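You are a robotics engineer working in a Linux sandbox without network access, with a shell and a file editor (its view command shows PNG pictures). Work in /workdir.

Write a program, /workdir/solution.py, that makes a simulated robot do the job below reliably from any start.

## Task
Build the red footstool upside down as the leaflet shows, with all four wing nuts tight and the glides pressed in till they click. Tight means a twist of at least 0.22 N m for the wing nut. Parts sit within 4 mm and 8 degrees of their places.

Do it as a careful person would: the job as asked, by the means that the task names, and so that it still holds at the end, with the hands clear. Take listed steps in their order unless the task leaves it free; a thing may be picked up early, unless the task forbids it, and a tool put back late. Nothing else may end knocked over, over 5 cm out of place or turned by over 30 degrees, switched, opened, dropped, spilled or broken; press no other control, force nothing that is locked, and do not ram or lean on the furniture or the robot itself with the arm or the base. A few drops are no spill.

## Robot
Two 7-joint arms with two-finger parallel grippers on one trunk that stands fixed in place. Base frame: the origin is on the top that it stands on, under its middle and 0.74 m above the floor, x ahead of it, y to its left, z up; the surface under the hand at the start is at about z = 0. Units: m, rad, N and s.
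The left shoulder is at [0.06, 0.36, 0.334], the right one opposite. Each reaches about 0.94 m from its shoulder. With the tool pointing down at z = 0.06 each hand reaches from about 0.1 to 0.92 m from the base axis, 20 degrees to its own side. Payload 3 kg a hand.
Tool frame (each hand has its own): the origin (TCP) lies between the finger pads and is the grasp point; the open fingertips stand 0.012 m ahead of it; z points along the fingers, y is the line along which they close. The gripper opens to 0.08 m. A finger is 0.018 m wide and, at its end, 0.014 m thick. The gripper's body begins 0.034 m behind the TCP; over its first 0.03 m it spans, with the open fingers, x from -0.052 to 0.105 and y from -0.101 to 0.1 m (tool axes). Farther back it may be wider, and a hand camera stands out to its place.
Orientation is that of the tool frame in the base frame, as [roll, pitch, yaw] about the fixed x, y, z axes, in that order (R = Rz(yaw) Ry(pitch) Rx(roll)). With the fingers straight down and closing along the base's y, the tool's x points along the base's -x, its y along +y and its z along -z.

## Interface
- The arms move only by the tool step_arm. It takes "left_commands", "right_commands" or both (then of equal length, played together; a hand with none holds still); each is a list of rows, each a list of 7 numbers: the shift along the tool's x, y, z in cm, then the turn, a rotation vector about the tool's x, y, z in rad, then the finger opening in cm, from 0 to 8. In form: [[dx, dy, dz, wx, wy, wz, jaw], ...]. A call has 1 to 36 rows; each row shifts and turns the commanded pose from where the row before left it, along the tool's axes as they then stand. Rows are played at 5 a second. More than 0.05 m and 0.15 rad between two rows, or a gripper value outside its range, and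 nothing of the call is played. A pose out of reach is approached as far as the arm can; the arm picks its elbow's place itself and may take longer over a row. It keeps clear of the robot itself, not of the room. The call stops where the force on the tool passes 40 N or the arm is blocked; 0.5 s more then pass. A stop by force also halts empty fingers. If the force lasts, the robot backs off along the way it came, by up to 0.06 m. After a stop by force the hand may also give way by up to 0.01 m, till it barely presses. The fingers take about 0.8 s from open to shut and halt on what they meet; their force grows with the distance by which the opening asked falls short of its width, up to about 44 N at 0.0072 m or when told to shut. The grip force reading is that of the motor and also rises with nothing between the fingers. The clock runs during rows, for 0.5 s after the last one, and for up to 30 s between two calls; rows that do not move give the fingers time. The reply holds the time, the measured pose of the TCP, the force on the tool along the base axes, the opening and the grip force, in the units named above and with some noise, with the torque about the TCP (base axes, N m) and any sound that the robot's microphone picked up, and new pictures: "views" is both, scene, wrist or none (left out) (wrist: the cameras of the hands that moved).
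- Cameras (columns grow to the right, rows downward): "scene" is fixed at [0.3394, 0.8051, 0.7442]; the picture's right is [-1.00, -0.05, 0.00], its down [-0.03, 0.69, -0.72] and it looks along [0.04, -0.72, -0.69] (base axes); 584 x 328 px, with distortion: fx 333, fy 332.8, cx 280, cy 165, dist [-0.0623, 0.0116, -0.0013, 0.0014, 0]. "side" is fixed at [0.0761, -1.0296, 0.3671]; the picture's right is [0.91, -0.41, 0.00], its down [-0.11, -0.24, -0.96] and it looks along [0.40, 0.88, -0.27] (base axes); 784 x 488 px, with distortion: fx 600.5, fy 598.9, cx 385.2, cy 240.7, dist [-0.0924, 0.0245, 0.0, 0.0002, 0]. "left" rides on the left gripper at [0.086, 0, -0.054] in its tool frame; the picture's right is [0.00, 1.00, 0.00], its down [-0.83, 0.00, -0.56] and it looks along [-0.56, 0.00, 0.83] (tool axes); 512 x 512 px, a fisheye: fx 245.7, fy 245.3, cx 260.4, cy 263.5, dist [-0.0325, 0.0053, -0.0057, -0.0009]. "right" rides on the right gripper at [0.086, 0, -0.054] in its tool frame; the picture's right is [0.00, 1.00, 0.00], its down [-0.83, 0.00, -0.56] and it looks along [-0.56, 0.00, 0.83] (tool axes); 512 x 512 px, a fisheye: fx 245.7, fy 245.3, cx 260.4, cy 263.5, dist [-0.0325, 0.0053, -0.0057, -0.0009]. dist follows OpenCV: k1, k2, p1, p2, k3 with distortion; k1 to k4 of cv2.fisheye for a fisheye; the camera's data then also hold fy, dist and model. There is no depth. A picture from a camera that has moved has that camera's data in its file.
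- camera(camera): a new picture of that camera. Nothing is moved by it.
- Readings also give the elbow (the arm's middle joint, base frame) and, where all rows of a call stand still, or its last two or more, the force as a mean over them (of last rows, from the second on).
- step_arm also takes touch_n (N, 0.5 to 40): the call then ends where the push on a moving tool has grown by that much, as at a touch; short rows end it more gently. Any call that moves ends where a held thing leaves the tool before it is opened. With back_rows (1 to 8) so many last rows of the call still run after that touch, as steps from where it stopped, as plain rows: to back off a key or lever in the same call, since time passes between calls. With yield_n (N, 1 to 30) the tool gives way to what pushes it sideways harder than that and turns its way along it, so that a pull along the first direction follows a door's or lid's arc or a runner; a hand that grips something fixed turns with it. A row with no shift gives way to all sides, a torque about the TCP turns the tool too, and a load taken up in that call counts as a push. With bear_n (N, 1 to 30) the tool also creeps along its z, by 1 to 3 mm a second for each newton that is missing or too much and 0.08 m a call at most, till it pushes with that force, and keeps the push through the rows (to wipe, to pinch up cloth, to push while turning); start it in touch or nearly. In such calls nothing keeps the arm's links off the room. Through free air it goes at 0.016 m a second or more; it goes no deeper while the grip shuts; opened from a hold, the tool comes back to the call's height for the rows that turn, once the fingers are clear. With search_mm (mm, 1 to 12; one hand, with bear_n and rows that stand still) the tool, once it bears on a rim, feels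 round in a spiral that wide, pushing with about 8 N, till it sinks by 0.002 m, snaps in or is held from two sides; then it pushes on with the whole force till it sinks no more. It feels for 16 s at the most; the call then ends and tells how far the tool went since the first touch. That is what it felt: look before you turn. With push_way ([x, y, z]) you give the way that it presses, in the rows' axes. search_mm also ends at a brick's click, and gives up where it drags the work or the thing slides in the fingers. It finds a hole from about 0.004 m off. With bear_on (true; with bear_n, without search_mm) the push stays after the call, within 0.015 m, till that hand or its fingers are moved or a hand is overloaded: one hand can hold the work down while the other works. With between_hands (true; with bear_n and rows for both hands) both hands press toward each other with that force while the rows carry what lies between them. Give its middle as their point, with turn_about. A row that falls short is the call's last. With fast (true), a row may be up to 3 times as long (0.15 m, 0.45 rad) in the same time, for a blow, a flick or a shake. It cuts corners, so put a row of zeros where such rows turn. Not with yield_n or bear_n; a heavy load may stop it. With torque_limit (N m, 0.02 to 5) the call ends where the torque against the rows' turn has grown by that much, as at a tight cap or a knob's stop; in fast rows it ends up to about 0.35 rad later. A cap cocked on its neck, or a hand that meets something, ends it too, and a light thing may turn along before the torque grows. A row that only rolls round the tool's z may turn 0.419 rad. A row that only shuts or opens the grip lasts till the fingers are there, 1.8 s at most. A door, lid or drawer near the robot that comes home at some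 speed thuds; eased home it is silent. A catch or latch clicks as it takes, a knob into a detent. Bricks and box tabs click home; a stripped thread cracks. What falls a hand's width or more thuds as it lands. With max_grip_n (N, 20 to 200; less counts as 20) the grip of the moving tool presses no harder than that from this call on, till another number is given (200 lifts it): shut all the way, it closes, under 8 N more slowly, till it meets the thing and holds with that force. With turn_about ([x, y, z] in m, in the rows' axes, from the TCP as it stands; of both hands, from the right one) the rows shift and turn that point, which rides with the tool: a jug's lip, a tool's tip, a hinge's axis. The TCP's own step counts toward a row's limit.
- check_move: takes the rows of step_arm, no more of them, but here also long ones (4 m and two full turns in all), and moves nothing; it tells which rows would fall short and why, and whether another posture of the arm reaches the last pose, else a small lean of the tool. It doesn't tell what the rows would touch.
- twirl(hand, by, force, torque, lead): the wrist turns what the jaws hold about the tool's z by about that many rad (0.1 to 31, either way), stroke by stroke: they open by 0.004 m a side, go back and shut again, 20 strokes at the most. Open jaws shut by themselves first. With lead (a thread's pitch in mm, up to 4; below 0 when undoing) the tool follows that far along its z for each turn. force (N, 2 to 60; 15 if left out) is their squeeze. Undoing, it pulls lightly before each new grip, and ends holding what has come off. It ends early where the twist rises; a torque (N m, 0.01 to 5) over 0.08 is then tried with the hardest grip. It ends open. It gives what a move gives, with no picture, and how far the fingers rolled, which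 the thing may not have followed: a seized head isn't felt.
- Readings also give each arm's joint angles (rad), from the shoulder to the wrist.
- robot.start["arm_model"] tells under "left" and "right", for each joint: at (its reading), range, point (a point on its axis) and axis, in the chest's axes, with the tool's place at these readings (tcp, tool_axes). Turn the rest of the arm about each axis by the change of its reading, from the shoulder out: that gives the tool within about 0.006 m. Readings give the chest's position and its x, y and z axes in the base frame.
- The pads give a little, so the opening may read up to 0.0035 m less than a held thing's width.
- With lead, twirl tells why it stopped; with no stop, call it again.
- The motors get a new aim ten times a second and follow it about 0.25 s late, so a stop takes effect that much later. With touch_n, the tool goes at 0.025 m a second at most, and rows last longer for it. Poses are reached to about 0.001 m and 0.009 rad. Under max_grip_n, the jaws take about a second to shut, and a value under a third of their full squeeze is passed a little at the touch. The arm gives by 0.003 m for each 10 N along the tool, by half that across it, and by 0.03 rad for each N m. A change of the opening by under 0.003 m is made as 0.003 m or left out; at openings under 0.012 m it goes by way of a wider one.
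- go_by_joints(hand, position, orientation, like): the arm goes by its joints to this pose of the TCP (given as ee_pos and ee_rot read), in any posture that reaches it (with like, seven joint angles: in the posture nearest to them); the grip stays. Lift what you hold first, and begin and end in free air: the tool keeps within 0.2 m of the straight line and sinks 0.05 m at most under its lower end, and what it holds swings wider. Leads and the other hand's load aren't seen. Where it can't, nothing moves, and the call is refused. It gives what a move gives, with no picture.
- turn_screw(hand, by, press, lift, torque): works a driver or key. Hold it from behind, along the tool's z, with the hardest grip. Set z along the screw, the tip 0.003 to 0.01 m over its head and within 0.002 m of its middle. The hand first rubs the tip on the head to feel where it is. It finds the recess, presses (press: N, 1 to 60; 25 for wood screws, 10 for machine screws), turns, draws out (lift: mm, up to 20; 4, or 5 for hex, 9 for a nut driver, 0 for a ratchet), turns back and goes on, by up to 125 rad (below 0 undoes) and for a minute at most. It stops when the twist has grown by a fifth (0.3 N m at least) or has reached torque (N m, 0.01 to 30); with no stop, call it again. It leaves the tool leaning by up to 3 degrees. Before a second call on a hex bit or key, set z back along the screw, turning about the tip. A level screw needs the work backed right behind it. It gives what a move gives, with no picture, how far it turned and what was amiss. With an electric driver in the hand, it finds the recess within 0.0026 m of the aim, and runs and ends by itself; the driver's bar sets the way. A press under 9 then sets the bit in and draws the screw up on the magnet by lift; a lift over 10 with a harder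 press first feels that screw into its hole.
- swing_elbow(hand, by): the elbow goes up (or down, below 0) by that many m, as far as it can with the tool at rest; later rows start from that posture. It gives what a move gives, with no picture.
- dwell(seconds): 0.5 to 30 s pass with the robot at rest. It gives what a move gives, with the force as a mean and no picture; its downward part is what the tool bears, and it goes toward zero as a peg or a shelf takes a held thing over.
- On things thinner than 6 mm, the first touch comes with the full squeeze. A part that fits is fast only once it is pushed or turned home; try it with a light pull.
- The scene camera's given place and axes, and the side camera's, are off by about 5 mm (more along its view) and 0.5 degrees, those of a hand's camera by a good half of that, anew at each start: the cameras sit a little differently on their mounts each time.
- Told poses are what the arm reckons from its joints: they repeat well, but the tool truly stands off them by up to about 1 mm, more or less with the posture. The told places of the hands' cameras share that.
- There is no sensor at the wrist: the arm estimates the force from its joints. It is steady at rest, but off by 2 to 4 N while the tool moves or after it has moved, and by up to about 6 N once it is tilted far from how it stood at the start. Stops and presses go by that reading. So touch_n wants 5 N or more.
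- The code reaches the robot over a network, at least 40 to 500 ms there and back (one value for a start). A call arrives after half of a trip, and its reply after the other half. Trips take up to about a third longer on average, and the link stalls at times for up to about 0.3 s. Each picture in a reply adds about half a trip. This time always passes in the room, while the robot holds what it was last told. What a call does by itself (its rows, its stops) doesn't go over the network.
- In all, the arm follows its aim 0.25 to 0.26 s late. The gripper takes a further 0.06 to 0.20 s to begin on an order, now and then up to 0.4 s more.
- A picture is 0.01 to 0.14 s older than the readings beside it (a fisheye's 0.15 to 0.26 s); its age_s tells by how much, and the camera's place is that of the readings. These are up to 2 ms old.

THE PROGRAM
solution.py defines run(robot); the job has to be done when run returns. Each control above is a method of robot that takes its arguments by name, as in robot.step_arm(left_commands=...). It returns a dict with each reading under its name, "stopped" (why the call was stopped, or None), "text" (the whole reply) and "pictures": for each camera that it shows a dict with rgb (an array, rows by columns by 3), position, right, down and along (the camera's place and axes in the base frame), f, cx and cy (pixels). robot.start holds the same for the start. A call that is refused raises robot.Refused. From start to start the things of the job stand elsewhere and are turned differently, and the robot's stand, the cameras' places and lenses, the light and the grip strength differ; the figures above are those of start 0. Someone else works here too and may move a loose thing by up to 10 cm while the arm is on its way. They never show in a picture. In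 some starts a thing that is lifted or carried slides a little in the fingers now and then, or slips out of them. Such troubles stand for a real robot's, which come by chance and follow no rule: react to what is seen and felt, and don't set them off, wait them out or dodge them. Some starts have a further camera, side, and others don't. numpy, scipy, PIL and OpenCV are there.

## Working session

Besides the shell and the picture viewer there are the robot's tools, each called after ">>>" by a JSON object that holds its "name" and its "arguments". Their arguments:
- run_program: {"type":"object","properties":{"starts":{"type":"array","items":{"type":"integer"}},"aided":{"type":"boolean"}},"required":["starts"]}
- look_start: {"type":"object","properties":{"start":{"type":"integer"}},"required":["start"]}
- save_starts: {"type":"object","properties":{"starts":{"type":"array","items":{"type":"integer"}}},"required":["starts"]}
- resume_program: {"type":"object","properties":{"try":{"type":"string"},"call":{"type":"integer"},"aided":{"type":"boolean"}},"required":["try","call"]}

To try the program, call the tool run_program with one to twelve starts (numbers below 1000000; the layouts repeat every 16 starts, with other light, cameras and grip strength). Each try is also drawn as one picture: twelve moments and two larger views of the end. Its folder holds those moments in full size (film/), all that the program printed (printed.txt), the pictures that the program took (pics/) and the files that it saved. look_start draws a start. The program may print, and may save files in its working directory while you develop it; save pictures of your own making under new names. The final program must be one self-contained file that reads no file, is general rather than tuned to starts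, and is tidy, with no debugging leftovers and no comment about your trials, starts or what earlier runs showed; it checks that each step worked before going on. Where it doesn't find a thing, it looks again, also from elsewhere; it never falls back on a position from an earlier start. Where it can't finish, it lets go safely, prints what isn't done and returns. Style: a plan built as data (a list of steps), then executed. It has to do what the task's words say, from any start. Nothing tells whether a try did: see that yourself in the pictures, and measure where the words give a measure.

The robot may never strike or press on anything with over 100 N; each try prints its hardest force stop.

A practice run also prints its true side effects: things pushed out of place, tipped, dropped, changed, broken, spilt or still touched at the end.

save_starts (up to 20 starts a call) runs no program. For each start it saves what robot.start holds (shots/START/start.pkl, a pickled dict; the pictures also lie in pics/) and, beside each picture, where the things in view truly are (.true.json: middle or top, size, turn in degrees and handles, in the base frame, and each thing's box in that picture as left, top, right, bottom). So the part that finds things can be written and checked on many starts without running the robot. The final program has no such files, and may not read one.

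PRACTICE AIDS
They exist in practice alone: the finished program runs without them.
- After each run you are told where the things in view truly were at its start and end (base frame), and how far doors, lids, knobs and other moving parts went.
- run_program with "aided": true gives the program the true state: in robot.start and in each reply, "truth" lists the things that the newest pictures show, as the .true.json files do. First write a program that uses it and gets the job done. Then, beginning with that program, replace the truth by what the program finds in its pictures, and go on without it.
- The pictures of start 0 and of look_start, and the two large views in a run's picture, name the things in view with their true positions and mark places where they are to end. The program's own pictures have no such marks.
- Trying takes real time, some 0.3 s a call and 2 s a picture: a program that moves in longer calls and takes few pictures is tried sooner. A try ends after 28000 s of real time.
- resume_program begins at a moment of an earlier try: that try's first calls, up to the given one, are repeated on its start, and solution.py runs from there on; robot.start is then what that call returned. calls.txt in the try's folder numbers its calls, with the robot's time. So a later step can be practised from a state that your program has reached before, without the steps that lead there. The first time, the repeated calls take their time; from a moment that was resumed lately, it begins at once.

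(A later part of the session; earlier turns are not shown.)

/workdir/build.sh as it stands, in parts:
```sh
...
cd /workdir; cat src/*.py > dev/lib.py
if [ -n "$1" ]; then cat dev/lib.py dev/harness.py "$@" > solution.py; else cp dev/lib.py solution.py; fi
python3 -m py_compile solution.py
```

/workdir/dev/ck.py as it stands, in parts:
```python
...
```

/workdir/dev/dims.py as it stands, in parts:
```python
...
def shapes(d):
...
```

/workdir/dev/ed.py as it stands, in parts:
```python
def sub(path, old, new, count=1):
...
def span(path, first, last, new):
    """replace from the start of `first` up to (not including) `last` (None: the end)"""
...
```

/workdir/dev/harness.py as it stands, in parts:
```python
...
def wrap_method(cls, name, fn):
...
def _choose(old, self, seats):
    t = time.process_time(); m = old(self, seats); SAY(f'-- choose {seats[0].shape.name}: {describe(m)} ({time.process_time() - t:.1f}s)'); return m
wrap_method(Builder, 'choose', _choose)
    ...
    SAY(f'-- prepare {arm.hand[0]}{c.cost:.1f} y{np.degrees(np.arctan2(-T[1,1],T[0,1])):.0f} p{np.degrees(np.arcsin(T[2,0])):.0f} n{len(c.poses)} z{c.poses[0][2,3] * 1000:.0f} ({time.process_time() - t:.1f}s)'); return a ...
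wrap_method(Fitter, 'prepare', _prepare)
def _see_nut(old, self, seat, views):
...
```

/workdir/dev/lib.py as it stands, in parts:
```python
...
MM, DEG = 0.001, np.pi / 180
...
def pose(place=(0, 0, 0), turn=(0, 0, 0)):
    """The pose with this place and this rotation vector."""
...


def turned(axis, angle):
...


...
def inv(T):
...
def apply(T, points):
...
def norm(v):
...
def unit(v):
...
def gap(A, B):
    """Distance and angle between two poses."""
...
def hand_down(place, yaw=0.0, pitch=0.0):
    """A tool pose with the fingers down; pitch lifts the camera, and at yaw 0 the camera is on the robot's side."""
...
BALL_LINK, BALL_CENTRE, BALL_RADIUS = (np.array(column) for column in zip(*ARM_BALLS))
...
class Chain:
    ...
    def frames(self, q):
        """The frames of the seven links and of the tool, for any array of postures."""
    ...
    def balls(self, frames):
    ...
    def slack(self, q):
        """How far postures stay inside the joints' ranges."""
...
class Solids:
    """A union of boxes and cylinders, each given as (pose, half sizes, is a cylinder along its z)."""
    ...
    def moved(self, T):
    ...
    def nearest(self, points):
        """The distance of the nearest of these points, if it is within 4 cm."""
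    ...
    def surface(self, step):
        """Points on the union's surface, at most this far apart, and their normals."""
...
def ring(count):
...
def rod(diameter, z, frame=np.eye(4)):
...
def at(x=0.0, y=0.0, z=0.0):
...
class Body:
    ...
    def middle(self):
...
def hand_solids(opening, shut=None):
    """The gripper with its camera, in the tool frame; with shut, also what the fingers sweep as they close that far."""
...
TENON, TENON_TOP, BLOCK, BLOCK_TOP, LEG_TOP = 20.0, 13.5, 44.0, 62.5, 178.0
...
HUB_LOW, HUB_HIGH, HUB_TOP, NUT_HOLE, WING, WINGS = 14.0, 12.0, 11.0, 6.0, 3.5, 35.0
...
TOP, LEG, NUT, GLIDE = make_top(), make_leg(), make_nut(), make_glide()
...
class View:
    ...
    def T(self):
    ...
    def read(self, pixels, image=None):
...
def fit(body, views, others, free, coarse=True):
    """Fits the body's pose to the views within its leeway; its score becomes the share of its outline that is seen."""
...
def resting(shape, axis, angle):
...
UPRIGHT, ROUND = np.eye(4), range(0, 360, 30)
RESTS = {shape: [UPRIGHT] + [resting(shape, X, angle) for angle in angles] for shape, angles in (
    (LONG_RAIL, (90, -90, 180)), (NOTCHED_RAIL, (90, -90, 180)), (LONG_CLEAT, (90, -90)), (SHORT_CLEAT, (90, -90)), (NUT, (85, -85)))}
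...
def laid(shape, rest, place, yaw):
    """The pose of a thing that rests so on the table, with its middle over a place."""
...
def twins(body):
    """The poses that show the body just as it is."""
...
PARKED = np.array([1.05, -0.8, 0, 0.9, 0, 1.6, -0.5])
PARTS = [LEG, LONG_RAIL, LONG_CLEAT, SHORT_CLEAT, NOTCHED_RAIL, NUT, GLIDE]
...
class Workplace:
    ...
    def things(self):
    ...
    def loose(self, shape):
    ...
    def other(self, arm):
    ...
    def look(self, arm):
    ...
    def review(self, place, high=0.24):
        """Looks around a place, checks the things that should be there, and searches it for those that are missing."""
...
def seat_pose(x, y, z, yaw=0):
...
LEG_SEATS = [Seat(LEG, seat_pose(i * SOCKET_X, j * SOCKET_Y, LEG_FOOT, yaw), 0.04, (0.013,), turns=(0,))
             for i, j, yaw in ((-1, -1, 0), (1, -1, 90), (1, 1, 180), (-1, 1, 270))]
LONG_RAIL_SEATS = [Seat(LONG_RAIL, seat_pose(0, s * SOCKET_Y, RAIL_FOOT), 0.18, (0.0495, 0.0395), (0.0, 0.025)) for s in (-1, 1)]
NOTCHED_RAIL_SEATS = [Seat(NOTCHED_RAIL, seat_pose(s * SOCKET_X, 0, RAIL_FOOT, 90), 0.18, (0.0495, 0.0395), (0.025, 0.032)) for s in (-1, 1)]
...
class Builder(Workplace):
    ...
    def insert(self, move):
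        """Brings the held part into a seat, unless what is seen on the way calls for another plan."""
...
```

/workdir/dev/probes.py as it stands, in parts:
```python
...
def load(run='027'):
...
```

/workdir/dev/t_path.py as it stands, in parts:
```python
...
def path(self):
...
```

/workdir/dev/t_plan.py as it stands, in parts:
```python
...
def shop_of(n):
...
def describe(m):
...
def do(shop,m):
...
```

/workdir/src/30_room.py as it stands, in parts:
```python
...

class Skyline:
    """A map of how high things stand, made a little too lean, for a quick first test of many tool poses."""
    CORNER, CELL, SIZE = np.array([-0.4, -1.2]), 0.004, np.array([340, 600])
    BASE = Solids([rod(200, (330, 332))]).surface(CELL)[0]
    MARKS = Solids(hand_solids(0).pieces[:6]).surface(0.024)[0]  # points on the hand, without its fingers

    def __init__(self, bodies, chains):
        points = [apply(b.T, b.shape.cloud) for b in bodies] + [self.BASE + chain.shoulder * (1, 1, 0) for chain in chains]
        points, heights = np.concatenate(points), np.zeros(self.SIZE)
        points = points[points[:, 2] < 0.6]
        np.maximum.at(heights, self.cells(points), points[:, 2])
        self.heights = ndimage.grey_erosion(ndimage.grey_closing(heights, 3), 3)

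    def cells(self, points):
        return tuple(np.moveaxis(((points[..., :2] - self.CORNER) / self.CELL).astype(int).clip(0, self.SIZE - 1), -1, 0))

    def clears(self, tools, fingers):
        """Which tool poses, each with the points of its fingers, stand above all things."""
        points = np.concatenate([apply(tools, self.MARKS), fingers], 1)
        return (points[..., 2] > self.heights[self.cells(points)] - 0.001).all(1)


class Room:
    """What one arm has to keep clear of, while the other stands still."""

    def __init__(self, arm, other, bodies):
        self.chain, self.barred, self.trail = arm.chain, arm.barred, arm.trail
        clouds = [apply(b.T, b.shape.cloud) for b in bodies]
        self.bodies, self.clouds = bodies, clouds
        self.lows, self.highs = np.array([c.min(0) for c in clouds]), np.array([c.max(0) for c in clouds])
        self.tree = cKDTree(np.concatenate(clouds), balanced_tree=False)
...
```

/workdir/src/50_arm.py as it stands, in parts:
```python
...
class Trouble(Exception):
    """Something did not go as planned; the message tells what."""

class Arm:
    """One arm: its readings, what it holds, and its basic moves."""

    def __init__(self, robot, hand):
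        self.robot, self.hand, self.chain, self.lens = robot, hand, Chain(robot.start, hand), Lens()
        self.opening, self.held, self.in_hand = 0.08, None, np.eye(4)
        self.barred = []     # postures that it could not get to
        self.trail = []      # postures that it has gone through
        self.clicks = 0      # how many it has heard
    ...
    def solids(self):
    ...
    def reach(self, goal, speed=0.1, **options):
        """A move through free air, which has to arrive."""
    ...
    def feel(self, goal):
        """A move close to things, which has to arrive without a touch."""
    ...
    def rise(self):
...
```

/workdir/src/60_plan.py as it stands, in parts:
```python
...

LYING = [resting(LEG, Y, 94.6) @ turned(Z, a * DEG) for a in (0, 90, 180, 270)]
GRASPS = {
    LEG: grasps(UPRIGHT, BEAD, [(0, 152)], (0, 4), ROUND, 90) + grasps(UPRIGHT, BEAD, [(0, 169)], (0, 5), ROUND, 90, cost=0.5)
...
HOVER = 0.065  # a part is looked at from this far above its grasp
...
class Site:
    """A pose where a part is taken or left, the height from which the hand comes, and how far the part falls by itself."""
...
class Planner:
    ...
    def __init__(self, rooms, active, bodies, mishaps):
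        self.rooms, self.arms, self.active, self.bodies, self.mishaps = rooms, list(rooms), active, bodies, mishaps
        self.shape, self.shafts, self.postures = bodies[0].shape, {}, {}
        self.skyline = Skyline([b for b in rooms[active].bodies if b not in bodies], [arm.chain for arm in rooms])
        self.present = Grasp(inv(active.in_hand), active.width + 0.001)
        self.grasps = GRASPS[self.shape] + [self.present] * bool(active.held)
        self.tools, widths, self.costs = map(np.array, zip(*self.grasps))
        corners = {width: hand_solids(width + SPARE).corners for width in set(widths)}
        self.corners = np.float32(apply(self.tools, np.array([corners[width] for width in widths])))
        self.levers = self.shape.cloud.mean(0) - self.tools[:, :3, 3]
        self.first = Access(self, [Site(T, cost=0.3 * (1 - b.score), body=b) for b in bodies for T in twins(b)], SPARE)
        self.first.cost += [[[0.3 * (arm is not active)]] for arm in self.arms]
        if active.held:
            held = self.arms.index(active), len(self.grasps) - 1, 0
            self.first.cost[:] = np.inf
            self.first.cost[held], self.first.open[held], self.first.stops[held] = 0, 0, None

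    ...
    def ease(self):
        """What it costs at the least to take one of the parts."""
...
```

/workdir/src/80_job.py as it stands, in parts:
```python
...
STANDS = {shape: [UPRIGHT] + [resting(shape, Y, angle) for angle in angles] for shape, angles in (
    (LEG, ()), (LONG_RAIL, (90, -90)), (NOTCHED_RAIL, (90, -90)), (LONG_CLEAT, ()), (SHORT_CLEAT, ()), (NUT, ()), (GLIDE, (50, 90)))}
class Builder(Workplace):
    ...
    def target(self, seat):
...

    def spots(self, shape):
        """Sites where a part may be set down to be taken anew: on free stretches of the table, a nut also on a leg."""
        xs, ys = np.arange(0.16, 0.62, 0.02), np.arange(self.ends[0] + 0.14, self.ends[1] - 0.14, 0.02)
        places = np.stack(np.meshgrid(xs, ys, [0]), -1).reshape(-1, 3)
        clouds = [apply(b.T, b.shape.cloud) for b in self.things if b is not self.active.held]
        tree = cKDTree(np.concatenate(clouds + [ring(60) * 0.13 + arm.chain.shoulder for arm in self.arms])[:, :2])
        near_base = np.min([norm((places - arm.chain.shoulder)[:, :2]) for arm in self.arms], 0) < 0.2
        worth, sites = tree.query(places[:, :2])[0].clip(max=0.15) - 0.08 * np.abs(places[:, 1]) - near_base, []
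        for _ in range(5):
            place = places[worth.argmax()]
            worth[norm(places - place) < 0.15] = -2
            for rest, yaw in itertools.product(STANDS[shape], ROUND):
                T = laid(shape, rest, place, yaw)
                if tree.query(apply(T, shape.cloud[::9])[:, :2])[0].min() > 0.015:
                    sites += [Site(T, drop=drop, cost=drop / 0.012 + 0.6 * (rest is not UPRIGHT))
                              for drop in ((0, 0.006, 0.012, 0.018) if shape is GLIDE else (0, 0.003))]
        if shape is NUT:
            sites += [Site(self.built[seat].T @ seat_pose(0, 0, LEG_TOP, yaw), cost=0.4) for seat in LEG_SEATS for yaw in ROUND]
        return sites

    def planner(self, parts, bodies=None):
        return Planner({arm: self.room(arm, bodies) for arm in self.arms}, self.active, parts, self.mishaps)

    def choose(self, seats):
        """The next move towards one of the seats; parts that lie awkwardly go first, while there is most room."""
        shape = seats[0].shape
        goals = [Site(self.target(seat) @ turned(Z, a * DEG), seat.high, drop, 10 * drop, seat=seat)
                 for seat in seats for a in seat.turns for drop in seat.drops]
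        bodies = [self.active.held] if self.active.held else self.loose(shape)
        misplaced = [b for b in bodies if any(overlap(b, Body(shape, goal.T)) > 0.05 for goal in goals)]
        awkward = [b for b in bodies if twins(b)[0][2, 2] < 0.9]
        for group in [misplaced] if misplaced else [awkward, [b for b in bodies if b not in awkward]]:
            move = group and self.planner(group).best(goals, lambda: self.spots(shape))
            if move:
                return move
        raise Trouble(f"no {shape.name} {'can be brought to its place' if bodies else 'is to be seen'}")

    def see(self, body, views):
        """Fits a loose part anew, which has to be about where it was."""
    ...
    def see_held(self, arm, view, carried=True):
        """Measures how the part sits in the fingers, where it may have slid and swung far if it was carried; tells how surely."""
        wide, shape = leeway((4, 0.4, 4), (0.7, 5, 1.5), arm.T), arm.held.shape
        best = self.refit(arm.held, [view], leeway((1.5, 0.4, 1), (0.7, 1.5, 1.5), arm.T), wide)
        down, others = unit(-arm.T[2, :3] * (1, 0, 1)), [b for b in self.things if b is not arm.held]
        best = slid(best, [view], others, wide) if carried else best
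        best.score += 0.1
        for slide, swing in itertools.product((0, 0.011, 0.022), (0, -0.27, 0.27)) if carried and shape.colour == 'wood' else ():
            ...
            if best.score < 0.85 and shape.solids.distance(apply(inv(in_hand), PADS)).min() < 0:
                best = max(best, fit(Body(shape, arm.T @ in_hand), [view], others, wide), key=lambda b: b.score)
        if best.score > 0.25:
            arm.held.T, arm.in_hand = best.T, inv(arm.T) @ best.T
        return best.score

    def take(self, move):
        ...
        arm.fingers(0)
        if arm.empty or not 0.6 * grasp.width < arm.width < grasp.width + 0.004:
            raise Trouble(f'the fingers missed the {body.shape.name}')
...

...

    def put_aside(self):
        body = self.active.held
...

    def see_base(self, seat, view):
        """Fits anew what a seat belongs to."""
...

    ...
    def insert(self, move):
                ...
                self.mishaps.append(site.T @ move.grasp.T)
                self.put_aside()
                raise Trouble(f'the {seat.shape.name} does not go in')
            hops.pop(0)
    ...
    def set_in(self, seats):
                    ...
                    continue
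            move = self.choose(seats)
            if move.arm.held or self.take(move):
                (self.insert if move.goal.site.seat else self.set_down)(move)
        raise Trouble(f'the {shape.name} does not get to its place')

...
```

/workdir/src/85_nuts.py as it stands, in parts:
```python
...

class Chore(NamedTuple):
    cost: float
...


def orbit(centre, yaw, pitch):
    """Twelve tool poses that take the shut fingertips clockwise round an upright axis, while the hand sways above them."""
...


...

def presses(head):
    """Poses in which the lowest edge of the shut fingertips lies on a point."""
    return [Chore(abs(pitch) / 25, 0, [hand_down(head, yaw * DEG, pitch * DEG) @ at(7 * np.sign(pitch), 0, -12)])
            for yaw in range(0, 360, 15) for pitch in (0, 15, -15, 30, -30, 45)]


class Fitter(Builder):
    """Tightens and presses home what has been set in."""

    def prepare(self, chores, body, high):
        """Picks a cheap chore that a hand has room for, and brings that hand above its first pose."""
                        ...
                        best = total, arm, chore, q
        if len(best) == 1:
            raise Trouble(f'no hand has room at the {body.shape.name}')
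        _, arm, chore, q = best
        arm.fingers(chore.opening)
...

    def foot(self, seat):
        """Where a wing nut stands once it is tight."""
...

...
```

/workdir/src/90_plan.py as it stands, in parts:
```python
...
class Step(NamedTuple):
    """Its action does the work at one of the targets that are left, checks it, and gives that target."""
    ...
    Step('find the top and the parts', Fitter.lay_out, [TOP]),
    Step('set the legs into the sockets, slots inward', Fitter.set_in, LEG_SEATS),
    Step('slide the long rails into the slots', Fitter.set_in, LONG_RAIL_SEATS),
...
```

```bash
cd /workdir && cat dev/t7.py | head -60; cat dev/t_own.py | head -40; ls runs/027_start14 runs/026_start14 | head -20
```

```text
def run(robot):
    try:
        shop = Fitter(Spy(robot)); L, R = shop.arms
        shop.bodies = []; shop.fixed = shop.fixed[:1]
        shop.fixed.append(Body(Shape('lid', None, [box((300, 860), 1700, (200, 202))], step=0.03), np.eye(4)))
        rows = lambda poses, arm: [[*(s[:3, 3] * 100).tolist(), *rotvec(s).tolist(), 3] for s in inv(np.array([arm.aim] + poses[:-1])) @ poses]
        rng = np.random.default_rng(0); out = []
        L.fingers(0.03)
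        for park in (PARKED, np.array([0, -0.3, 0, 0.9, 0, 1.6, -0.5])):
            shop.follow_path(R, park)
            for target, place in (((0.06, -0.36), (0.36, -0.2, 0.35)), ((0.0, 0.0), (0.3, 0.05, 0.35)), ((0.06, 0.36), (0.4, 0.3, 0.35))):
                if park is not PARKED and target[1] > -0.1: continue
                for yaw0 in (0, 90, 180, 270):
                    T = hand_down(place, yaw0 * DEG)
                    q = shop.room(L).posture(T, 0, L.solids, L.q)[1]
                    if q is None: continue
                    try: shop.follow_path(L, q)
                    except Trouble: continue
                    for k in range(26):
                        d = rng.uniform(*{-0.36: (-20, 90), 0: (-90, 90), 0.36: (-100, 40)}[target[1]]) * DEG; way = np.array([np.cos(d), np.sin(d), 0])
                        z = rng.choice([0.015, 0.015, 0.08, 0.17]); yaw = (yaw0 + rng.uniform(-45, 45)) * DEG; pitch = rng.choice([0, 0, 20, 35, -20]) * DEG
                        far = hand_down(np.array([*target, z]) + way * (0.26 if abs(d) < 0.8 else 0.2), yaw, pitch)
                        mid = hand_down((*place[:2], 0.2), yaw, pitch) ; near = hand_down(np.array([*target, z]) + way * 0.03, yaw, pitch)
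                        poses = [mid, far, near]
                        r = robot.check_move(left_commands=rows(poses, L))
                        out.append((L.q.copy(), R.q.copy(), L.aim, poses, r['text']))
                    pickle.dump(out, open('probes.pkl', 'wb'))
        SAY('done', len(out))
    except Exception:
        SAY(traceback.format_exc())
import sys; sys.path.insert(0,'/workdir/dev')
from ck import *
import re,glob
shop=ck('031_start14','s6_4')
def own(arm,q,w=0.03,other=PARKED):
    shop.other(arm).q=other
    room=Room(arm,shop.other(arm),shop.fixed[:1]); solids=hand_solids(w)
    frames=arm.chain.frames(q[None]); balls=arm.chain.balls(frames)[0]; T=frames[0,7]
    n=len(BASE_BALLS)
    names=[f'ownbase{k}' for k in range(n)]+[f'otherbase{k}' for k in range(n)]+[f'o{l}' for l in BALL_LINK]+['ohand']*6+[f'own{l}.{k}' for k,l in enumerate(BALL_LINK) if l<3]
    fixed=np.concatenate([room.balls,balls[BALL_LINK<3]]); radii=np.concatenate([room.radii,BALL_RADIUS[BALL_LINK<3]])
    tool=solids.distance(apply(inv(T),fixed))-radii
    piece=np.argmin([Solids([p]).distance(apply(inv(T),fixed[[tool.argmin()]]))[0] for p in solids.pieces])
    ks=np.flatnonzero(BALL_LINK>3)
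    far=(norm(balls[ks][:,None]-fixed)-BALL_RADIUS[ks][:,None]-radii)[:,:-int((BALL_LINK==2).sum())]
    wrist=solids.distance(apply(inv(T),balls[BALL_LINK==4]))-BALL_RADIUS[BALL_LINK==4]
    st=solids.distance(apply(inv(T),STAND.cloud)); stl=(room.tree.query(balls)[0]-BALL_RADIUS)[BALL_LINK>1]
    return f'tool {tool.min()/MM:.0f} p{piece} {names[tool.argmin()]}; links {far.min()/MM:.0f} b{ks[far.min(1).argmin()]} {names[far.min(0).argmin()]}; wrist {wrist.min()/MM:.0f}; stand {st.min()/MM:.0f} {stl.min()/MM:.0f}; tcp {T[:3,3].round(2)}'
if __name__=='__main__':
  seen=set()
  for f in sorted(glob.glob('/workdir/runs/0[2-9]*/log.txt')):
    if sys.argv[1:] and f.split('/')[3]<sys.argv[1]: continue
    lines=open(f).read().split('\n')
    for i,l in enumerate(lines):
        if 'go_by_joints REFUSED' in l or 'OTHER POSTURE' in l:
            a=re.findall(r'\[([^\]]*)\]',l)
            if len(a)<2: continue
            q0,q1=(np.array(x.split(),float) for x in a[:2])
            hand=next((m.group(1) for k in lines[i+1:i+3]+lines[i-1::-1] for m in [re.match(r'#\d+ t\S+ ([lr]) ',k)] if m))
            arm=shop.arms['lr'.index(hand)]
            if 'OTHER' in l and arm.chain.apart(q0,q1)<0.012: continue
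            for tag,q in (('ok ',q0),('BAD' if 'REFUSED' in l else 'OTH',q1)):
                if (tag,q.tobytes()) not in seen: print(f.split('/')[3][:3],hand,tag,q,own(arm,q))
                seen.add((tag,q.tobytes()))
runs/026_start14:
calls.txt
film
film.png
log.txt
pics
printed.txt
solution.py

runs/027_start14:
calls.txt
film
film.png
log.txt
pics
printed.txt
probes.pkl
solution.py
```

```bash
cd /workdir/dev && cat probes.py | head -40; OMP_NUM_THREADS=1 python3 - <<'EOF'
import pickle,collections,re
out=pickle.load(open('/workdir/runs/027_start14/probes.pkl','rb'))
print(len(out))
for o in out[:3]: print(o[4][:600]); print()
EOF
```

```text
import sys; sys.path.insert(0,'/workdir/dev')
from t_plan import *
import re, collections, glob
shop=shop_of(14); L,R=shop.arms
def load(run='027'):
    res=[]
    for q,qr,aim,poses,text in pickle.load(open(glob.glob(f'/workdir/runs/{run}*/probes.pkl')[0],'rb')):
        m=re.search(r'\(row (\d): (.*?); short by ([\d.]+) m and ([\d.]+) rad',text)
        if not m: res.append(('none',text)); continue
        row,why,short,ang=int(m[1]),m[2],float(m[3]),float(m[4]); line=[aim]+poses
        far=gap(line[row-1],line[row])[0]; share=1-short/far
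        way=[between(A,B,s) for A,B in zip(line[:row-1],line[1:row]) for s in np.linspace(0.1,1,10)]+[between(line[row-1],line[row],s*share) for s in np.linspace(0.1,1,10)]
        qs,miss=L.chain.follow(q,way)
        res.append((why,row,share,ang,qs[-1],qr,miss))
    return res
if __name__=='__main__':
    res=load()
    print(collections.Counter((r[0],r[1]) for r in res))
    hand=hand_solids(0.03); table=collections.defaultdict(list)
    for r in res:
        if r[0]=='none' or 'meet' not in r[0] or r[6]>0.002 or r[2]<0.03 or L.chain.slack(r[4])<0.03: continue
        q,qr=r[4],r[5]; F=L.chain.frames(q); b=L.chain.balls(F); bo=R.chain.balls(R.chain.frames(qr))
        fixed=[('baseL',BASE_BALLS[:,:3]+(0.06,0.36,0),BASE_BALLS[:,3]),('baseR',BASE_BALLS[:,:3]+(0.06,-0.36,0),BASE_BALLS[:,3]),('other',bo,BALL_RADIUS),('own',b[BALL_LINK<2],BALL_RADIUS[BALL_LINK<2])]
        c={}
        for n,p,rad in fixed:
            c[n+'-hand']=(hand.distance(apply(inv(F[7]),p))-rad).min()
            c[n+'-link']=(norm(b[BALL_LINK>3,None]-p)-BALL_RADIUS[BALL_LINK>3,None]-rad).min()
        c['stand-hand']=hand.distance(apply(inv(F[7]),STAND.cloud)).min(); c['stand-link']=(STAND.solids.distance(b)-BALL_RADIUS).min()
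        k=min((k for k in c if not k.startswith('stand')),key=c.get)
        if c[k]>0.07: k=min(c,key=c.get)
        table[r[0],k].append(round(c[k]*1000))
    for k,v in table.items(): print(k,sorted(v))
416
left hand would fall short: row 2, 3 (row 2: the arm would meet the robot's body; short by 0.01 m and 0.0 rad; no clear posture reaches the last pose from here)

left hand would fall short: row 2, 3 (row 2: the arm would meet the other arm; short by 0.23 m and 0.0 rad; no clear posture reaches the last pose from here)

left hand would fall short: row 3 (row 3: the arm would meet the other arm; short by 0.085 m and 0.0 rad; no clear posture reaches the last pose from here)
```

```bash
cd /workdir/dev && cat > /tmp/p.py <<'EOF'
import sys; sys.path.insert(0,'/workdir/dev')
from probes import *
res=load(); hand=hand_solids(0.03); names='body bulge box cam rod l7 f f f f f f'.split()
rows=[]
for r in res:
    if r[0]=='none' or 'meet' not in r[0] or r[6]>0.002 or r[2]<0.03 or L.chain.slack(r[4])<0.03 or r[1]<3: continue
    q=r[4]; F=L.chain.frames(q); T=F[7]
    for by in (-0.36,0.36):
        if norm(T[:2,3]-(0.06,by))>0.3: continue
        best=[]
        for k,p in enumerate(hand.pieces):
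            pts=apply(T,Solids([p]).surface(0.004)[0]); d=norm(pts[:,:2]-(0.06,by)); j=d.argmin()
            best.append((d[j],names[k],pts[j,2],np.degrees(np.arctan2(pts[j,1]-by,pts[j,0]-0.06))))
        d,n,z,a=min(best)
        b=L.chain.balls(F); dl=(norm(b[BALL_LINK>3,:2]-(0.06,by))-BALL_RADIUS[BALL_LINK>3]).min()
        rows.append((by,n,round(z*1000),round(d*1000),round(a),round(dl*1000),r[0][19:],np.allclose(r[5],PARKED,atol=.05)))
for row in sorted(rows): 
    if row[3]<150: print(*row)
EOF
OMP_NUM_THREADS=1 python3 /tmp/p.py | awk '{printf "%s; ", $0} END {print ""}' | sed 's/the other arm/O/g; s/True/T/g; s/False/F/g' | fold -w 250
```

```text
-0.36 body 43 106 45 163 the robot's body F; -0.36 body 49 94 98 131 the robot's body F; -0.36 body 49 98 102 111 the robot's body F; -0.36 body 49 104 17 97 the robot's body F; -0.36 body 55 91 -20 78 the robot's body F; -0.36 body 55 92 85 130 the 
robot's body F; -0.36 body 55 93 83 164 the robot's body F; -0.36 body 55 94 52 132 the robot's body F; -0.36 body 55 94 72 131 the robot's body F; -0.36 body 55 95 54 166 the robot's body F; -0.36 body 55 96 117 152 the robot's body F; -0.36 body 55
 100 38 128 the robot's body F; -0.36 body 55 102 46 119 the robot's body F; -0.36 body 55 138 80 209 the robot's body F; -0.36 body 56 93 70 155 the robot's body F; -0.36 body 56 96 21 102 the robot's body F; -0.36 body 56 98 33 137 the robot's body
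 F; -0.36 body 56 101 -11 118 the robot's body F; -0.36 body 65 110 -15 63 O F; -0.36 body 86 101 11 112 the robot's body F; -0.36 body 90 95 16 106 the robot's body F; -0.36 body 108 94 25 108 the robot's body F; -0.36 body 108 95 7 100 the robot's 
body F; -0.36 body 108 96 4 96 the robot's body F; -0.36 body 108 100 4 111 the robot's body F; -0.36 body 108 103 26 77 the robot's body F; -0.36 body 114 97 49 136 the robot's body F; -0.36 body 114 98 74 112 the robot's body F; -0.36 body 114 99 6
5 114 O F; -0.36 body 115 102 14 71 O F; -0.36 body 120 94 62 132 the robot's body F; -0.36 body 121 99 37 95 the robot's body F; -0.36 body 121 102 39 120 the robot's body F; -0.36 body 123 96 6 98 the robot's body F; -0.36 body 123 98 16 122 the ro
bot's body F; -0.36 body 123 101 7 112 the robot's body F; -0.36 body 173 136 8 102 O F; -0.36 body 180 119 38 122 O F; -0.36 body 188 96 21 137 the robot's body F; -0.36 body 188 97 0 115 the robot's body F; -0.36 body 188 110 10 115 O F; -0.36 body
 204 60 82 78 O F; -0.36 body 204 66 54 120 O F; -0.36 body 204 74 39 91 O F; -0.36 body 204 76 50 88 O F; -0.36 body 204 77 85 119 O F; -0.36 body 204 80 48 90 O F; -0.36 body 204 94 76 109 O F; -0.36 body 204 103 34 105 O F; -0.36 body 204 124 76 1
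37 O F; -0.36 body 204 126 25 50 O F; -0.36 body 204 141 89 156 the robot's body F; -0.36 body 210 55 68 121 O F; -0.36 body 210 59 40 42 O F; -0.36 body 210 67 47 135 O F; -0.36 body 210 72 119 101 O F; -0.36 body 210 101 91 136 O F; -0.36 body 210 
102 105 138 O F; -0.36 body 210 108 13 133 O F; -0.36 body 214 75 57 88 O F; -0.36 body 245 93 2 106 O F; -0.36 body 263 126 -7 141 O F; -0.36 body 269 78 60 90 O F; -0.36 body 278 66 -5 65 O F; -0.36 body 278 77 5 94 O F; -0.36 body 278 84 2 91 O F;
 -0.36 body 278 98 7 125 O F; -0.36 box 56 103 75 108 the robot's body F; -0.36 box 56 104 43 110 the robot's body F; -0.36 box 56 104 44 111 the robot's body F; -0.36 box 56 105 65 110 the robot's body F; -0.36 box 72 103 25 100 the robot's body F; 
-0.36 box 72 103 50 130 the robot's body F; -0.36 box 72 103 51 127 the robot's body F; -0.36 box 72 103 57 139 the robot's body F; -0.36 box 72 104 29 96 the robot's body F; -0.36 box 72 104 59 118 the robot's body F; -0.36 box 121 122 67 129 O F; -
0.36 box 211 138 79 145 O F; -0.36 box 227 63 65 93 O F; -0.36 box 227 98 75 134 O F; -0.36 box 227 105 22 95 O F; -0.36 box 248 147 13 94 O F; -0.36 bulge 77 98 50 107 the robot's body F; -0.36 bulge 77 98 57 107 the robot's body F; -0.36 bulge 77 1
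07 67 110 the robot's body F; -0.36 bulge 77 108 30 110 the robot's body F; -0.36 bulge 77 109 38 111 the robot's body F; -0.36 bulge 142 119 23 122 O F; -0.36 cam 39 101 2 95 the robot's body F; -0.36 cam 39 103 56 93 the robot's body F; -0.36 cam 3
9 105 -14 57 the robot's body F; -0.36 cam 39 106 38 102 the robot's body F; -0.36 cam 39 108 2 77 the robot's body F; -0.36 cam 81 99 -15 72 the robot's body F; -0.36 cam 81 102 19 139 the robot's body F; -0.36 cam 81 103 66 149 the robot's body F; 
-0.36 cam 107 101 14 125 the robot's body F; -0.36 cam 107 102 68 136 the robot's body F; -0.36 cam 114 101 80 155 the robot's body F; -0.36 cam 114 102 69 170 the robot's body F; -0.36 cam 114 103 47 130 the robot's body F; -0.36 cam 114 103 66 184 
the robot's body F; -0.36 cam 114 103 71 184 the robot's body F; -0.36 cam 146 104 21 126 the robot's body F; -0.36 cam 146 104 32 115 the robot's body F; -0.36 cam 172 74 47 121 the robot's body F; -0.36 cam 179 66 10 131 O F; -0.36 cam 179 67 75 14
8 O F; -0.36 cam 179 67 79 148 O F; -0.36 cam 179 69 50 74 O F; -0.36 cam 179 72 30 97 O F; -0.36 cam 236 86 19 137 O F; -0.36 cam 236 88 71 134 O F; -0.36 cam 236 92 -13 98 O F; -0.36 cam 262 72 68 111 O F; -0.36 cam 262 111 25 149 O F; -0.36 cam 26
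9 50 76 132 O F; -0.36 cam 269 54 87 132 O F; -0.36 cam 269 85 50 137 O F; -0.36 l7 120 123 26 66 the robot's body F; -0.36 l7 129 112 14 76 the robot's body F; -0.36 l7 153 113 17 80 O F; -0.36 l7 216 99 2 67 O F; 0.36 body 55 93 -24 147 the robot's
 body F; 0.36 body 55 101 -29 158 the robot's body F; 0.36 body 90 100 -49 108 the robot's body F; 0.36 body 90 119 -90 89 the robot's body F; 0.36 body 108 99 -11 109 the robot's body F; 0.36 cam 107 101 -17 145 the robot's body F; 0.36 cam 107 103 
-54 130 the robot's body F; 0.36 cam 107 111 -56 127 the robot's body F; 
```

```bash
cd /workdir/dev && cat > ../src/78_push.py <<'EOF'


# ---------------------------------------------------------------- pushes that free a part which is shut in

class Chore(NamedTuple):
    """A way to do something with an empty hand: its cost, the fingers' opening, the tool's poses, and where it leaves the part."""
    cost: float
    opening: float
    poses: list
    result: np.ndarray = None


# Tool poses in which the lowest edge of the shut fingertips lies at the origin.
TIPTOES = np.array([hand_down((0, 0, 0), yaw * DEG, pitch * DEG) @ at(7 * np.sign(pitch), 0, -12)
                    for yaw in range(0, 360, 15) for pitch in (0, 15, -15, 30, -30, 45)])
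FINGERS = apply(TIPTOES, Solids(hand_solids(0).pieces[6:]).surface(0.012)[0])


def shoves(body, skyline):
    """Shoves that take a part farther from tall things: each with its cost, its height, its start, its way, and the result."""
    cloud, tall, out = apply(body.T, body.shape.cloud), skyline.distances(0.04).clip(max=0.12), []
    axis = body.T[:3, 2 if body.shape is LEG else 0]

    def survey(shift):
        points = apply(shift, cloud)
        cells = skyline.cells(points)
        return tall[cells].mean() + tall[cells].max() + 0.3 * min(points[:, 0].mean(), 0.25), (skyline.heights[cells] > 0.003).mean()

    room, clash = survey(np.eye(4))
    for way, floor in itertools.product(apply(turned(Z, np.arctan2(axis[1], axis[0])), ring(24)), (0.005, 0.014, 0.027)):
        across, high = np.cross(Z, way), cloud[cloud[:, 2] > floor + 0.004] - body.middle * (1, 1, 0)
        half = np.abs(high @ across).max(initial=0) - 0.008
        for aside in np.linspace(-half, half, 2 * int(half / 0.03) + 1) if half > 0.03 else [0]:
            band, wide = (high[np.abs(high @ across - aside) < width] @ way for width in (0.005, 0.018))
            for length in (0.03, 0.06, 0.1, 0.15) if len(band) else ():
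                lever = across * aside + way * band.min()
                point, angle = body.middle * (1, 1, 0) + lever, -aside * length / (lever @ lever + body.shape.radius ** 2 / 3)
                shifts = [pose(point + way * length * s, Z * angle * s) @ pose(-point) for s in (0.25, 0.5, 0.75, 1)]
                rooms, clashes = np.array([survey(shift) for shift in shifts]).T
                if rooms[-1] > room + 0.008 and abs(angle) < 0.7 and clashes.max() < clash + 0.15:
                    cost = 30 * (0.3 + room - rooms[-1]) + 20 * (clashes.max() - clash).clip(0) + 8 * length + 30 * floor
                    start = point + way * (wide.min() - band.min()) + Z * floor
                    out.append((cost, start, way, length + band.min() - wide.min(), shifts[-1] @ body.T))
    return sorted(out, key=lambda shove: shove[0])


def pushes(body, skyline):
    """The ways in which the shut fingertips have room for those shoves."""
    out, height = [], apply(body.T, body.shape.cloud)[:, 2].max()
    for cost, start, way, length, result in shoves(body, skyline):
        lead = np.where(FINGERS[..., 2] + start[2] < height + 0.003, FINGERS @ way, 0).max(1)
        places = start + way * (np.linspace(-0.003, length, int(length / 0.03) + 2)[:, None] - lead)[..., None]
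        tools, fine = np.tile(TIPTOES, (len(places), 1, 1, 1)), np.ones(len(TIPTOES), bool)
        tools[..., :3, 3] += places
        for row, place in zip(tools, places):
            fine[fine] = skyline.clears(row[fine], FINGERS[fine] + place[fine, None])
        out += [Chore(cost + abs(poses[0][2, 0]) + abs(poses[0][:3, 1] @ way * (poses[0][:3, 0] @ way)), 0, list(poses), result)
                for poses in tools.swapaxes(0, 1)[fine]]
        if len(out) > 1500:
            break
    return out
EOF
cat > /tmp/e3.py <<'EOF'
from ed import *
import re
span('src/30_room.py', "class Skyline:", "class Room:", '''class Skyline:
    """A map of how high things stand, made a little too lean, for a quick first test of many tool poses."""
    CORNER, CELL, SIZE = np.array([-0.4, -1.2]), 0.004, np.array([340, 600])
    BASE = Solids([rod(212, (148, 150)), rod(170, (328, 330))]).surface(CELL)[0]  # an arm's, with the robot's margin
    MARKS = Solids(hand_solids(0).pieces[:6]).surface(0.024)[0]                   # points on the hand, without its fingers

    def __init__(self, bodies, arms):
        points = [apply(b.T, b.shape.cloud) for b in bodies] + [self.BASE + arm.chain.shoulder * (1, 1, 0) for arm in arms]
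        points, self.full = np.concatenate(points), np.zeros(self.SIZE)
        points = points[points[:, 2] < 0.6]
        np.maximum.at(self.full, self.cells(points), points[:, 2])
        self.heights = ndimage.grey_erosion(ndimage.grey_closing(self.full, 3), 3)

    def cells(self, points):
        return tuple(np.moveaxis(((points[..., :2] - self.CORNER) / self.CELL).astype(int).clip(0, self.SIZE - 1), -1, 0))

    def distances(self, height):
        """A map of the distance from things that are higher than this."""
        return ndimage.distance_transform_edt(self.full < height) * self.CELL

    def clears(self, tools, fingers):
        """Which tool poses, each with the points of its fingers, stand above all things."""
        points = np.concatenate([apply(tools, self.MARKS), fingers], 1)
        return (points[..., 2] > self.heights[self.cells(points)] - 0.001).all(1)


''')
sub('src/60_plan.py', "if b not in bodies], [arm.chain for arm in rooms])", "if b not in bodies], self.arms)")
span('src/85_nuts.py', "class Chore(", "def orbit", "")
span('src/85_nuts.py', "def presses(", "class Fitter", '''def presses(head):
    return [Chore(2.5 * abs(T[2, 0]), 0, [pose(head) @ T]) for T in TIPTOES]


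''')
s = open('/workdir/src/85_nuts.py').read()
prep = s[s.index("    def prepare("):s.index("    def foot(")]
sub('src/85_nuts.py', prep, '')
sub('src/60_plan.py', "LYING = [resting(LEG, Y, 94.6) @ turned(Z, a * DEG) for a in (0, 90, 180, 270)]\n", "LYING = [resting(LEG, Y, 94.6) @ turned(Z, a * DEG) for a in (0, 90, 180, 270)]\n")
span('src/80_job.py', "    def spots(self", "    def planner(", '''    def skyline(self, body):
        return Skyline([b for b in self.bodies + self.fixed if b is not body], self.arms)

    def spots(self, body, any_rest=False):
        """Sites where a part may be set down to be taken anew: on free stretches of the table, a nut also on a leg."""
        shape, skyline = body.shape, self.skyline(self.active.held)
        rests = RESTS.get(shape, [UPRIGHT] + LYING)
        present = min(rests, key=lambda rest: norm(rest[2, :3] - twins(body)[0][2, :3]))
        rests = STANDS[shape] + [present] * (any_rest and not any(np.allclose(present, rest) for rest in STANDS[shape]))
        xs, ys = np.arange(0.16, 0.62, 0.02), np.arange(self.ends[0] + 0.14, self.ends[1] - 0.14, 0.02)
        places, sites = np.stack(np.meshgrid(xs, ys, [0]), -1).reshape(-1, 3), []
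        tall, low = skyline.distances(0.04), skyline.distances(0.003)
        worth = np.minimum(tall, 2 * low).clip(max=0.15)[skyline.cells(places)] - 0.08 * np.abs(places[:, 1])
        for _ in range(5):
            place, cramped = places[worth.argmax()], 0.15 - tall[skyline.cells(places[worth.argmax()])].clip(max=0.15)
            worth[norm(places - place) < 0.15] = -2
            for rest, yaw in itertools.product(rests, ROUND):
                T = laid(shape, rest, place, yaw)
                if low[skyline.cells(apply(T, shape.cloud))].min() > 0.015:
                    sites += [Site(T, drop=drop, cost=drop / 0.012 + 0.6 * (rest is not UPRIGHT) + 20 * cramped * any_rest)
                              for drop in ((0, 0.006, 0.012, 0.018) if shape is GLIDE else (0, 0.003))]
        if shape is NUT and not any_rest:
            sites += [Site(self.built[seat].T @ seat_pose(0, 0, LEG_TOP, yaw), cost=0.4) for seat in LEG_SEATS for yaw in ROUND]
        return sites

''')
sub('src/80_job.py', '''            move = group and self.planner(group).best(goals, lambda: self.spots(shape))
            if move:
                return move
        raise Trouble(f"no {shape.name} {'can be brought to its place' if bodies else 'is to be seen'}")

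''', '''            move = group and self.planner(group).best(goals, lambda: self.spots(group[0]))
            if move:
                return move
        return None

''' + prep.replace('''        if len(best) == 1:
            raise Trouble(f'no hand has room at the {body.shape.name}')
''', '''        if len(best) == 1:
            raise NoRoom(f'no hand has room at the {body.shape.name}')
'''))
sub('src/50_arm.py', "class Arm:", '''class NoRoom(Trouble):
    """What was asked for is not possible as things stand; nothing has been moved."""


class Arm:''')
span('src/80_job.py', "    def put_aside(self", "    def see_base", '''    def put_aside(self, body):
        """Takes a part, unless it is held already, and sets it down in the open."""
        spots = self.spots(body, any_rest=True)
        move = spots and self.planner([body]).best(spots, list)
        if not move:
            raise NoRoom(f'the {body.shape.name} cannot be set aside')
        if move.arm.held or self.take(move):
            self.set_down(move)

    def push(self, body):
        """Pushes a part towards the open, and looks where it has got to."""
        T, high = body.T, HOVER + apply(body.T, body.shape.cloud)[:, 2].max()
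        arm, chore = self.prepare(pushes(body, self.skyline(body)) if high < 0.14 else [], body, high)
        self.see(body, [self.look(arm)])
        if norm(body.middle - apply(T, body.shape.middle)) < 0.003:
            arm.feel(chore.poses[0])
            arm.move(chore.poses[-1], 0.025, touch_n=10)
            arm.reach(pose(unit((chore.poses[0] - chore.poses[-1])[:3, 3]) * 0.003) @ arm.aim, 0.03)
            arm.rise()
            body.T = chore.result
            self.mishaps.append(chore.poses[0])
            self.review(body.middle, 0.2)

    def loosen(self, body):
        """Makes a part easier to take: sets it aside, else pushes it, else sets a neighbour aside."""
        def distance(other):
            return other.shape.solids.nearest(apply(inv(other.T) @ body.T, body.shape.cloud))

        others = [b for shape in PARTS for b in self.loose(shape) if b is not body and norm(b.middle - body.middle) < 0.2]
        others = [(self.put_aside, b) for b in sorted(others, key=lambda b: (distance(b), norm(b.middle - body.middle)))]
        for action, part in [(self.put_aside, body)] + ([] if self.active.held else [(self.push, body)] + others):
            try:
                return action(part)
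            except NoRoom:
                pass
        raise NoRoom(f'the {body.shape.name} is out of reach')

    def make_room(self, shapes):
        """Moves those parts of a kind to the open that the stool would shut in."""
        stool = [Body(seat.shape, self.target(seat)) for seat in LEG_SEATS + LONG_RAIL_SEATS + NOTCHED_RAIL_SEATS]
        stool += [b for b in self.bodies if b.shape not in PARTS]
        for _ in range(8):
            shut_in = [self.active.held] if self.active.held else [
                b for b in self.loose(shapes[0]) if self.planner([b], stool + [b]).ease() > 7]
            if not shut_in:
                break
            self.loosen(shut_in[0])
        return shapes[0]

''')
sub('src/80_job.py', "                self.put_aside()\n", "                self.put_aside(arm.held)\n")
sub('src/80_job.py', "            self.put_aside()\n", "            self.put_aside(self.active.held)\n")
sub('src/80_job.py', '''            move = self.choose(seats)
            if move.arm.held or self.take(move):
''', '''            if not self.loose(shape):
                raise Trouble(f'no {shape.name} is to be seen')
            move = self.choose(seats)
            if not move:
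                self.loosen(self.active.held or self.loose(shape)[attempt % len(self.loose(shape))])
            elif move.arm.held or self.take(move):
''')
sub('src/80_job.py', "        if arm.empty or not 0.6 * grasp.width < arm.width", "        if arm.empty or not 0.6 * (HUB_LOW * MM if body.shape is NUT else grasp.width) < arm.width")
sub('src/80_job.py', '''                best = max(best, fit(Body(shape, arm.T @ in_hand), [view], others, wide), key=lambda b: b.score)
''', '''                best = max(best, fit(Body(shape, arm.T @ in_hand), [view], others, wide), key=lambda b: b.score)
        for angle in range(-48, 49, 8) if carried and shape is NUT else ():  # the jaws turn its wings
            best = max(best, fit(Body(shape, arm.held.T @ turned(Z, angle * DEG)), [view], others, wide), key=lambda b: b.score)
''')
sub('src/90_plan.py', "    Step('set the legs", "    Step('move parts that would get shut in', Fitter.make_room, PARTS),\n    Step('set the legs")
sub('dev/harness.py', "wrap_method(Fitter, 'prepare'", "wrap_method(Builder, 'prepare'")
sub('dev/harness.py', "{describe(m)} ({time", "{m and describe(m)} ({time")
EOF
PYTHONPATH=. python3 /tmp/e3.py; cd .. && ./build.sh dev/tail.py; cat > dev/t_push.py <<'EOF'
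import sys; sys.path.insert(0,'/workdir/dev')
from t_plan import *
from maps import chart
def fake(shop,log):
    def take(m):
        shop.pending=m; return True
    def set_down(m):
        b=m.start.site.body; log.append(f'aside {b.shape.name} {b.middle[:2].round(2)} {describe(m)} -> {m.goal.site.T[:2,3].round(2)}'); do(shop,m)
    def push(body):
        t=time.time(); high=HOVER+apply(body.T,body.shape.cloud)[:,2].max(); ch=pushes(body,shop.skyline(body)) if high<0.14 else []; t1=time.time()-t
        try: arm,c=shop.prepare(ch,body,high)
        except NoRoom: log.append(f'nopush {body.shape.name} {body.middle[:2].round(2)} n{len(ch)} {t1:.0f}+{time.time()-t-t1:.0f}s'); raise
        T=c.poses[0]; log.append(f'push {body.shape.name} {body.middle[:2].round(2)} {arm.hand[0]}{c.cost:.1f} p{np.degrees(np.arcsin(T[2,0])):.0f} z{T[2,3]*1000:.0f} by {((c.poses[-1]-T)[:2,3]*1000).round()} turn {gap(body.T,c.result)[1]/DEG:.0f} n{len(ch)} {t1:.0f}+{time.time()-t-t1:.0f}s')
        body.T=c.result; shop.mishaps.append(T)
    shop.take,shop.set_down,shop.push=take,set_down,push
def room_made(n):
    shop=shop_of(n); log=[]; fake(shop,log)
    for sh in PARTS:
        try: shop.make_room([sh])
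        except Trouble as e: log.append(f'!!{e}')
    return shop,log
if __name__=='__main__':
  for n in map(int,sys.argv[1:]):
    t=time.time(); shop,log=room_made(n); print(n,f'{time.time()-t:.0f}s','\n    '.join(log),flush=True)
EOF
cd dev; export OMP_NUM_THREADS=1; (timeout 560 python3 t_push.py 1 3 6 8 > /tmp/a.txt 2>&1 & timeout 560 python3 t_push.py 10 12 15 > /tmp/b.txt 2>&1; wait; cat /tmp/a.txt /tmp/b.txt)
```

```text
1 4s aside short cleat [ 0.19 -0.31] l2.7 x65 z14 p10 SPOT tilt0 z0 -> [0.6  0.38]
3 45s push leg [0.5  0.02] l10.0 p45 z40 by [16. 29.] turn 0 n1571 2+26s
    push short cleat [ 0.05 -0.21] l9.3 p-30 z19 by [-61.  15.] turn 0 n618 1+10s
6 29s push short cleat [ 0.22 -0.39] l9.0 p-0 z17 by [ -5. -33.] turn 0 n840 1+7s
    nopush wing nut [0.16 0.3 ] n0 0+0s
    aside glide [0.24 0.34] r2.4 x-0 z9 p180 SPOT tilt180 z22 -> [ 0.46 -0.56]
    nopush wing nut [0.16 0.3 ] n0 0+0s
    aside glide [0.24 0.25] r0.5 x0 z24 p-0 SPOT tilt0 z0 -> [ 0.6  -0.48]
    nopush wing nut [0.16 0.3 ] n0 0+0s
    aside glide [0.21 0.37] r1.9 x0 z26 p-20 SPOT tilt0 z0 -> [ 0.52 -0.5 ]
    nopush wing nut [0.16 0.3 ] n0 0+0s
    aside glide [0.13 0.19] r0.4 x0 z24 p-0 SPOT tilt0 z0 -> [ 0.58 -0.58]
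    nopush wing nut [0.16 0.3 ] n0 0+0s
    aside wing nut [0.22 0.43] l5.0 x0 z16 p30 SPOT tilt0 z0 -> [0.6  0.56]
    nopush wing nut [0.16 0.3 ] n0 0+0s
    !!the wing nut is out of reach
8 19s nopush wing nut [0.19 0.35] n5 0+0s
    aside wing nut [0.22 0.4 ] r4.6 x0 z15 p-20 SPOT tilt0 z0 -> [ 0.6  -0.52]
    nopush wing nut [0.19 0.35] n5 0+0s
    aside wing nut [0.22 0.23] r0.6 x0 z14 p10 SPOT tilt0 z0 -> [ 0.54 -0.58]
    nopush wing nut [0.19 0.35] n5 0+0s
    aside glide [0.1  0.23] r2.7 x0 z27 p-30 SPOT tilt0 z0 -> [ 0.2  -0.58]
    nopush wing nut [0.19 0.35] n5 0+0s
    aside glide [0.15 0.17] r0.6 x0 z24 p-0 SPOT tilt0 z0 -> [ 0.6  -0.42]
    nopush wing nut [0.19 0.35] n5 0+0s
    !!the wing nut is out of reach
10 7s nopush short cleat [ 0.19 -0.29] n0 0+0s
    aside notched rail [ 0.24 -0.41] r4.8 x-40 z30 p60 SPOT tilt90 z59 -> [0.33 0.32]
    nopush short cleat [ 0.19 -0.29] n0 0+0s
    aside wing nut [ 0.1  -0.22] l2.5 x0 z15 p-20 SPOT tilt0 z0 -> [0.6 0.5]
    nopush short cleat [ 0.19 -0.29] n0 0+0s
    !!the short cleat is out of reach
12 12s push leg [0.44 0.16] l9.1 p-0 z39 by [ 2. 33.] turn 0 n19 1+0s
    nopush wing nut [0.18 0.39] n0 0+0s
    !!the wing nut is out of reach
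    nopush glide [0.18 0.27] n0 0+0s
    aside glide [0.07 0.15] r1.5 x0 z24 p-0 SPOT tilt0 z0 -> [ 0.6 -0.4]
    !!the right arm finds no free path
15 24s nopush wing nut [ 0.14 -0.25] n0 0+0s
    aside short cleat [ 0.19 -0.43] r4.7 x65 z15 p-20 SPOT tilt0 z0 -> [0.52 0.34]
    nopush wing nut [ 0.14 -0.25] n0 0+0s
    aside wing nut [ 0.07 -0.06] l4.5 x0 z16 p40 SPOT tilt0 z0 -> [0.6  0.52]
    nopush wing nut [ 0.14 -0.25] n0 0+0s
    aside glide [ 0.04 -0.08] l1.3 x0 z26 p-20 SPOT tilt0 z0 -> [0.46 0.46]
    nopush wing nut [ 0.14 -0.25] n0 0+0s
    !!the wing nut is out of reach
    aside glide [0.13 0.01] l0.9 x0 z24 p-0 SPOT tilt0 z0 -> [0.5  0.54]
```

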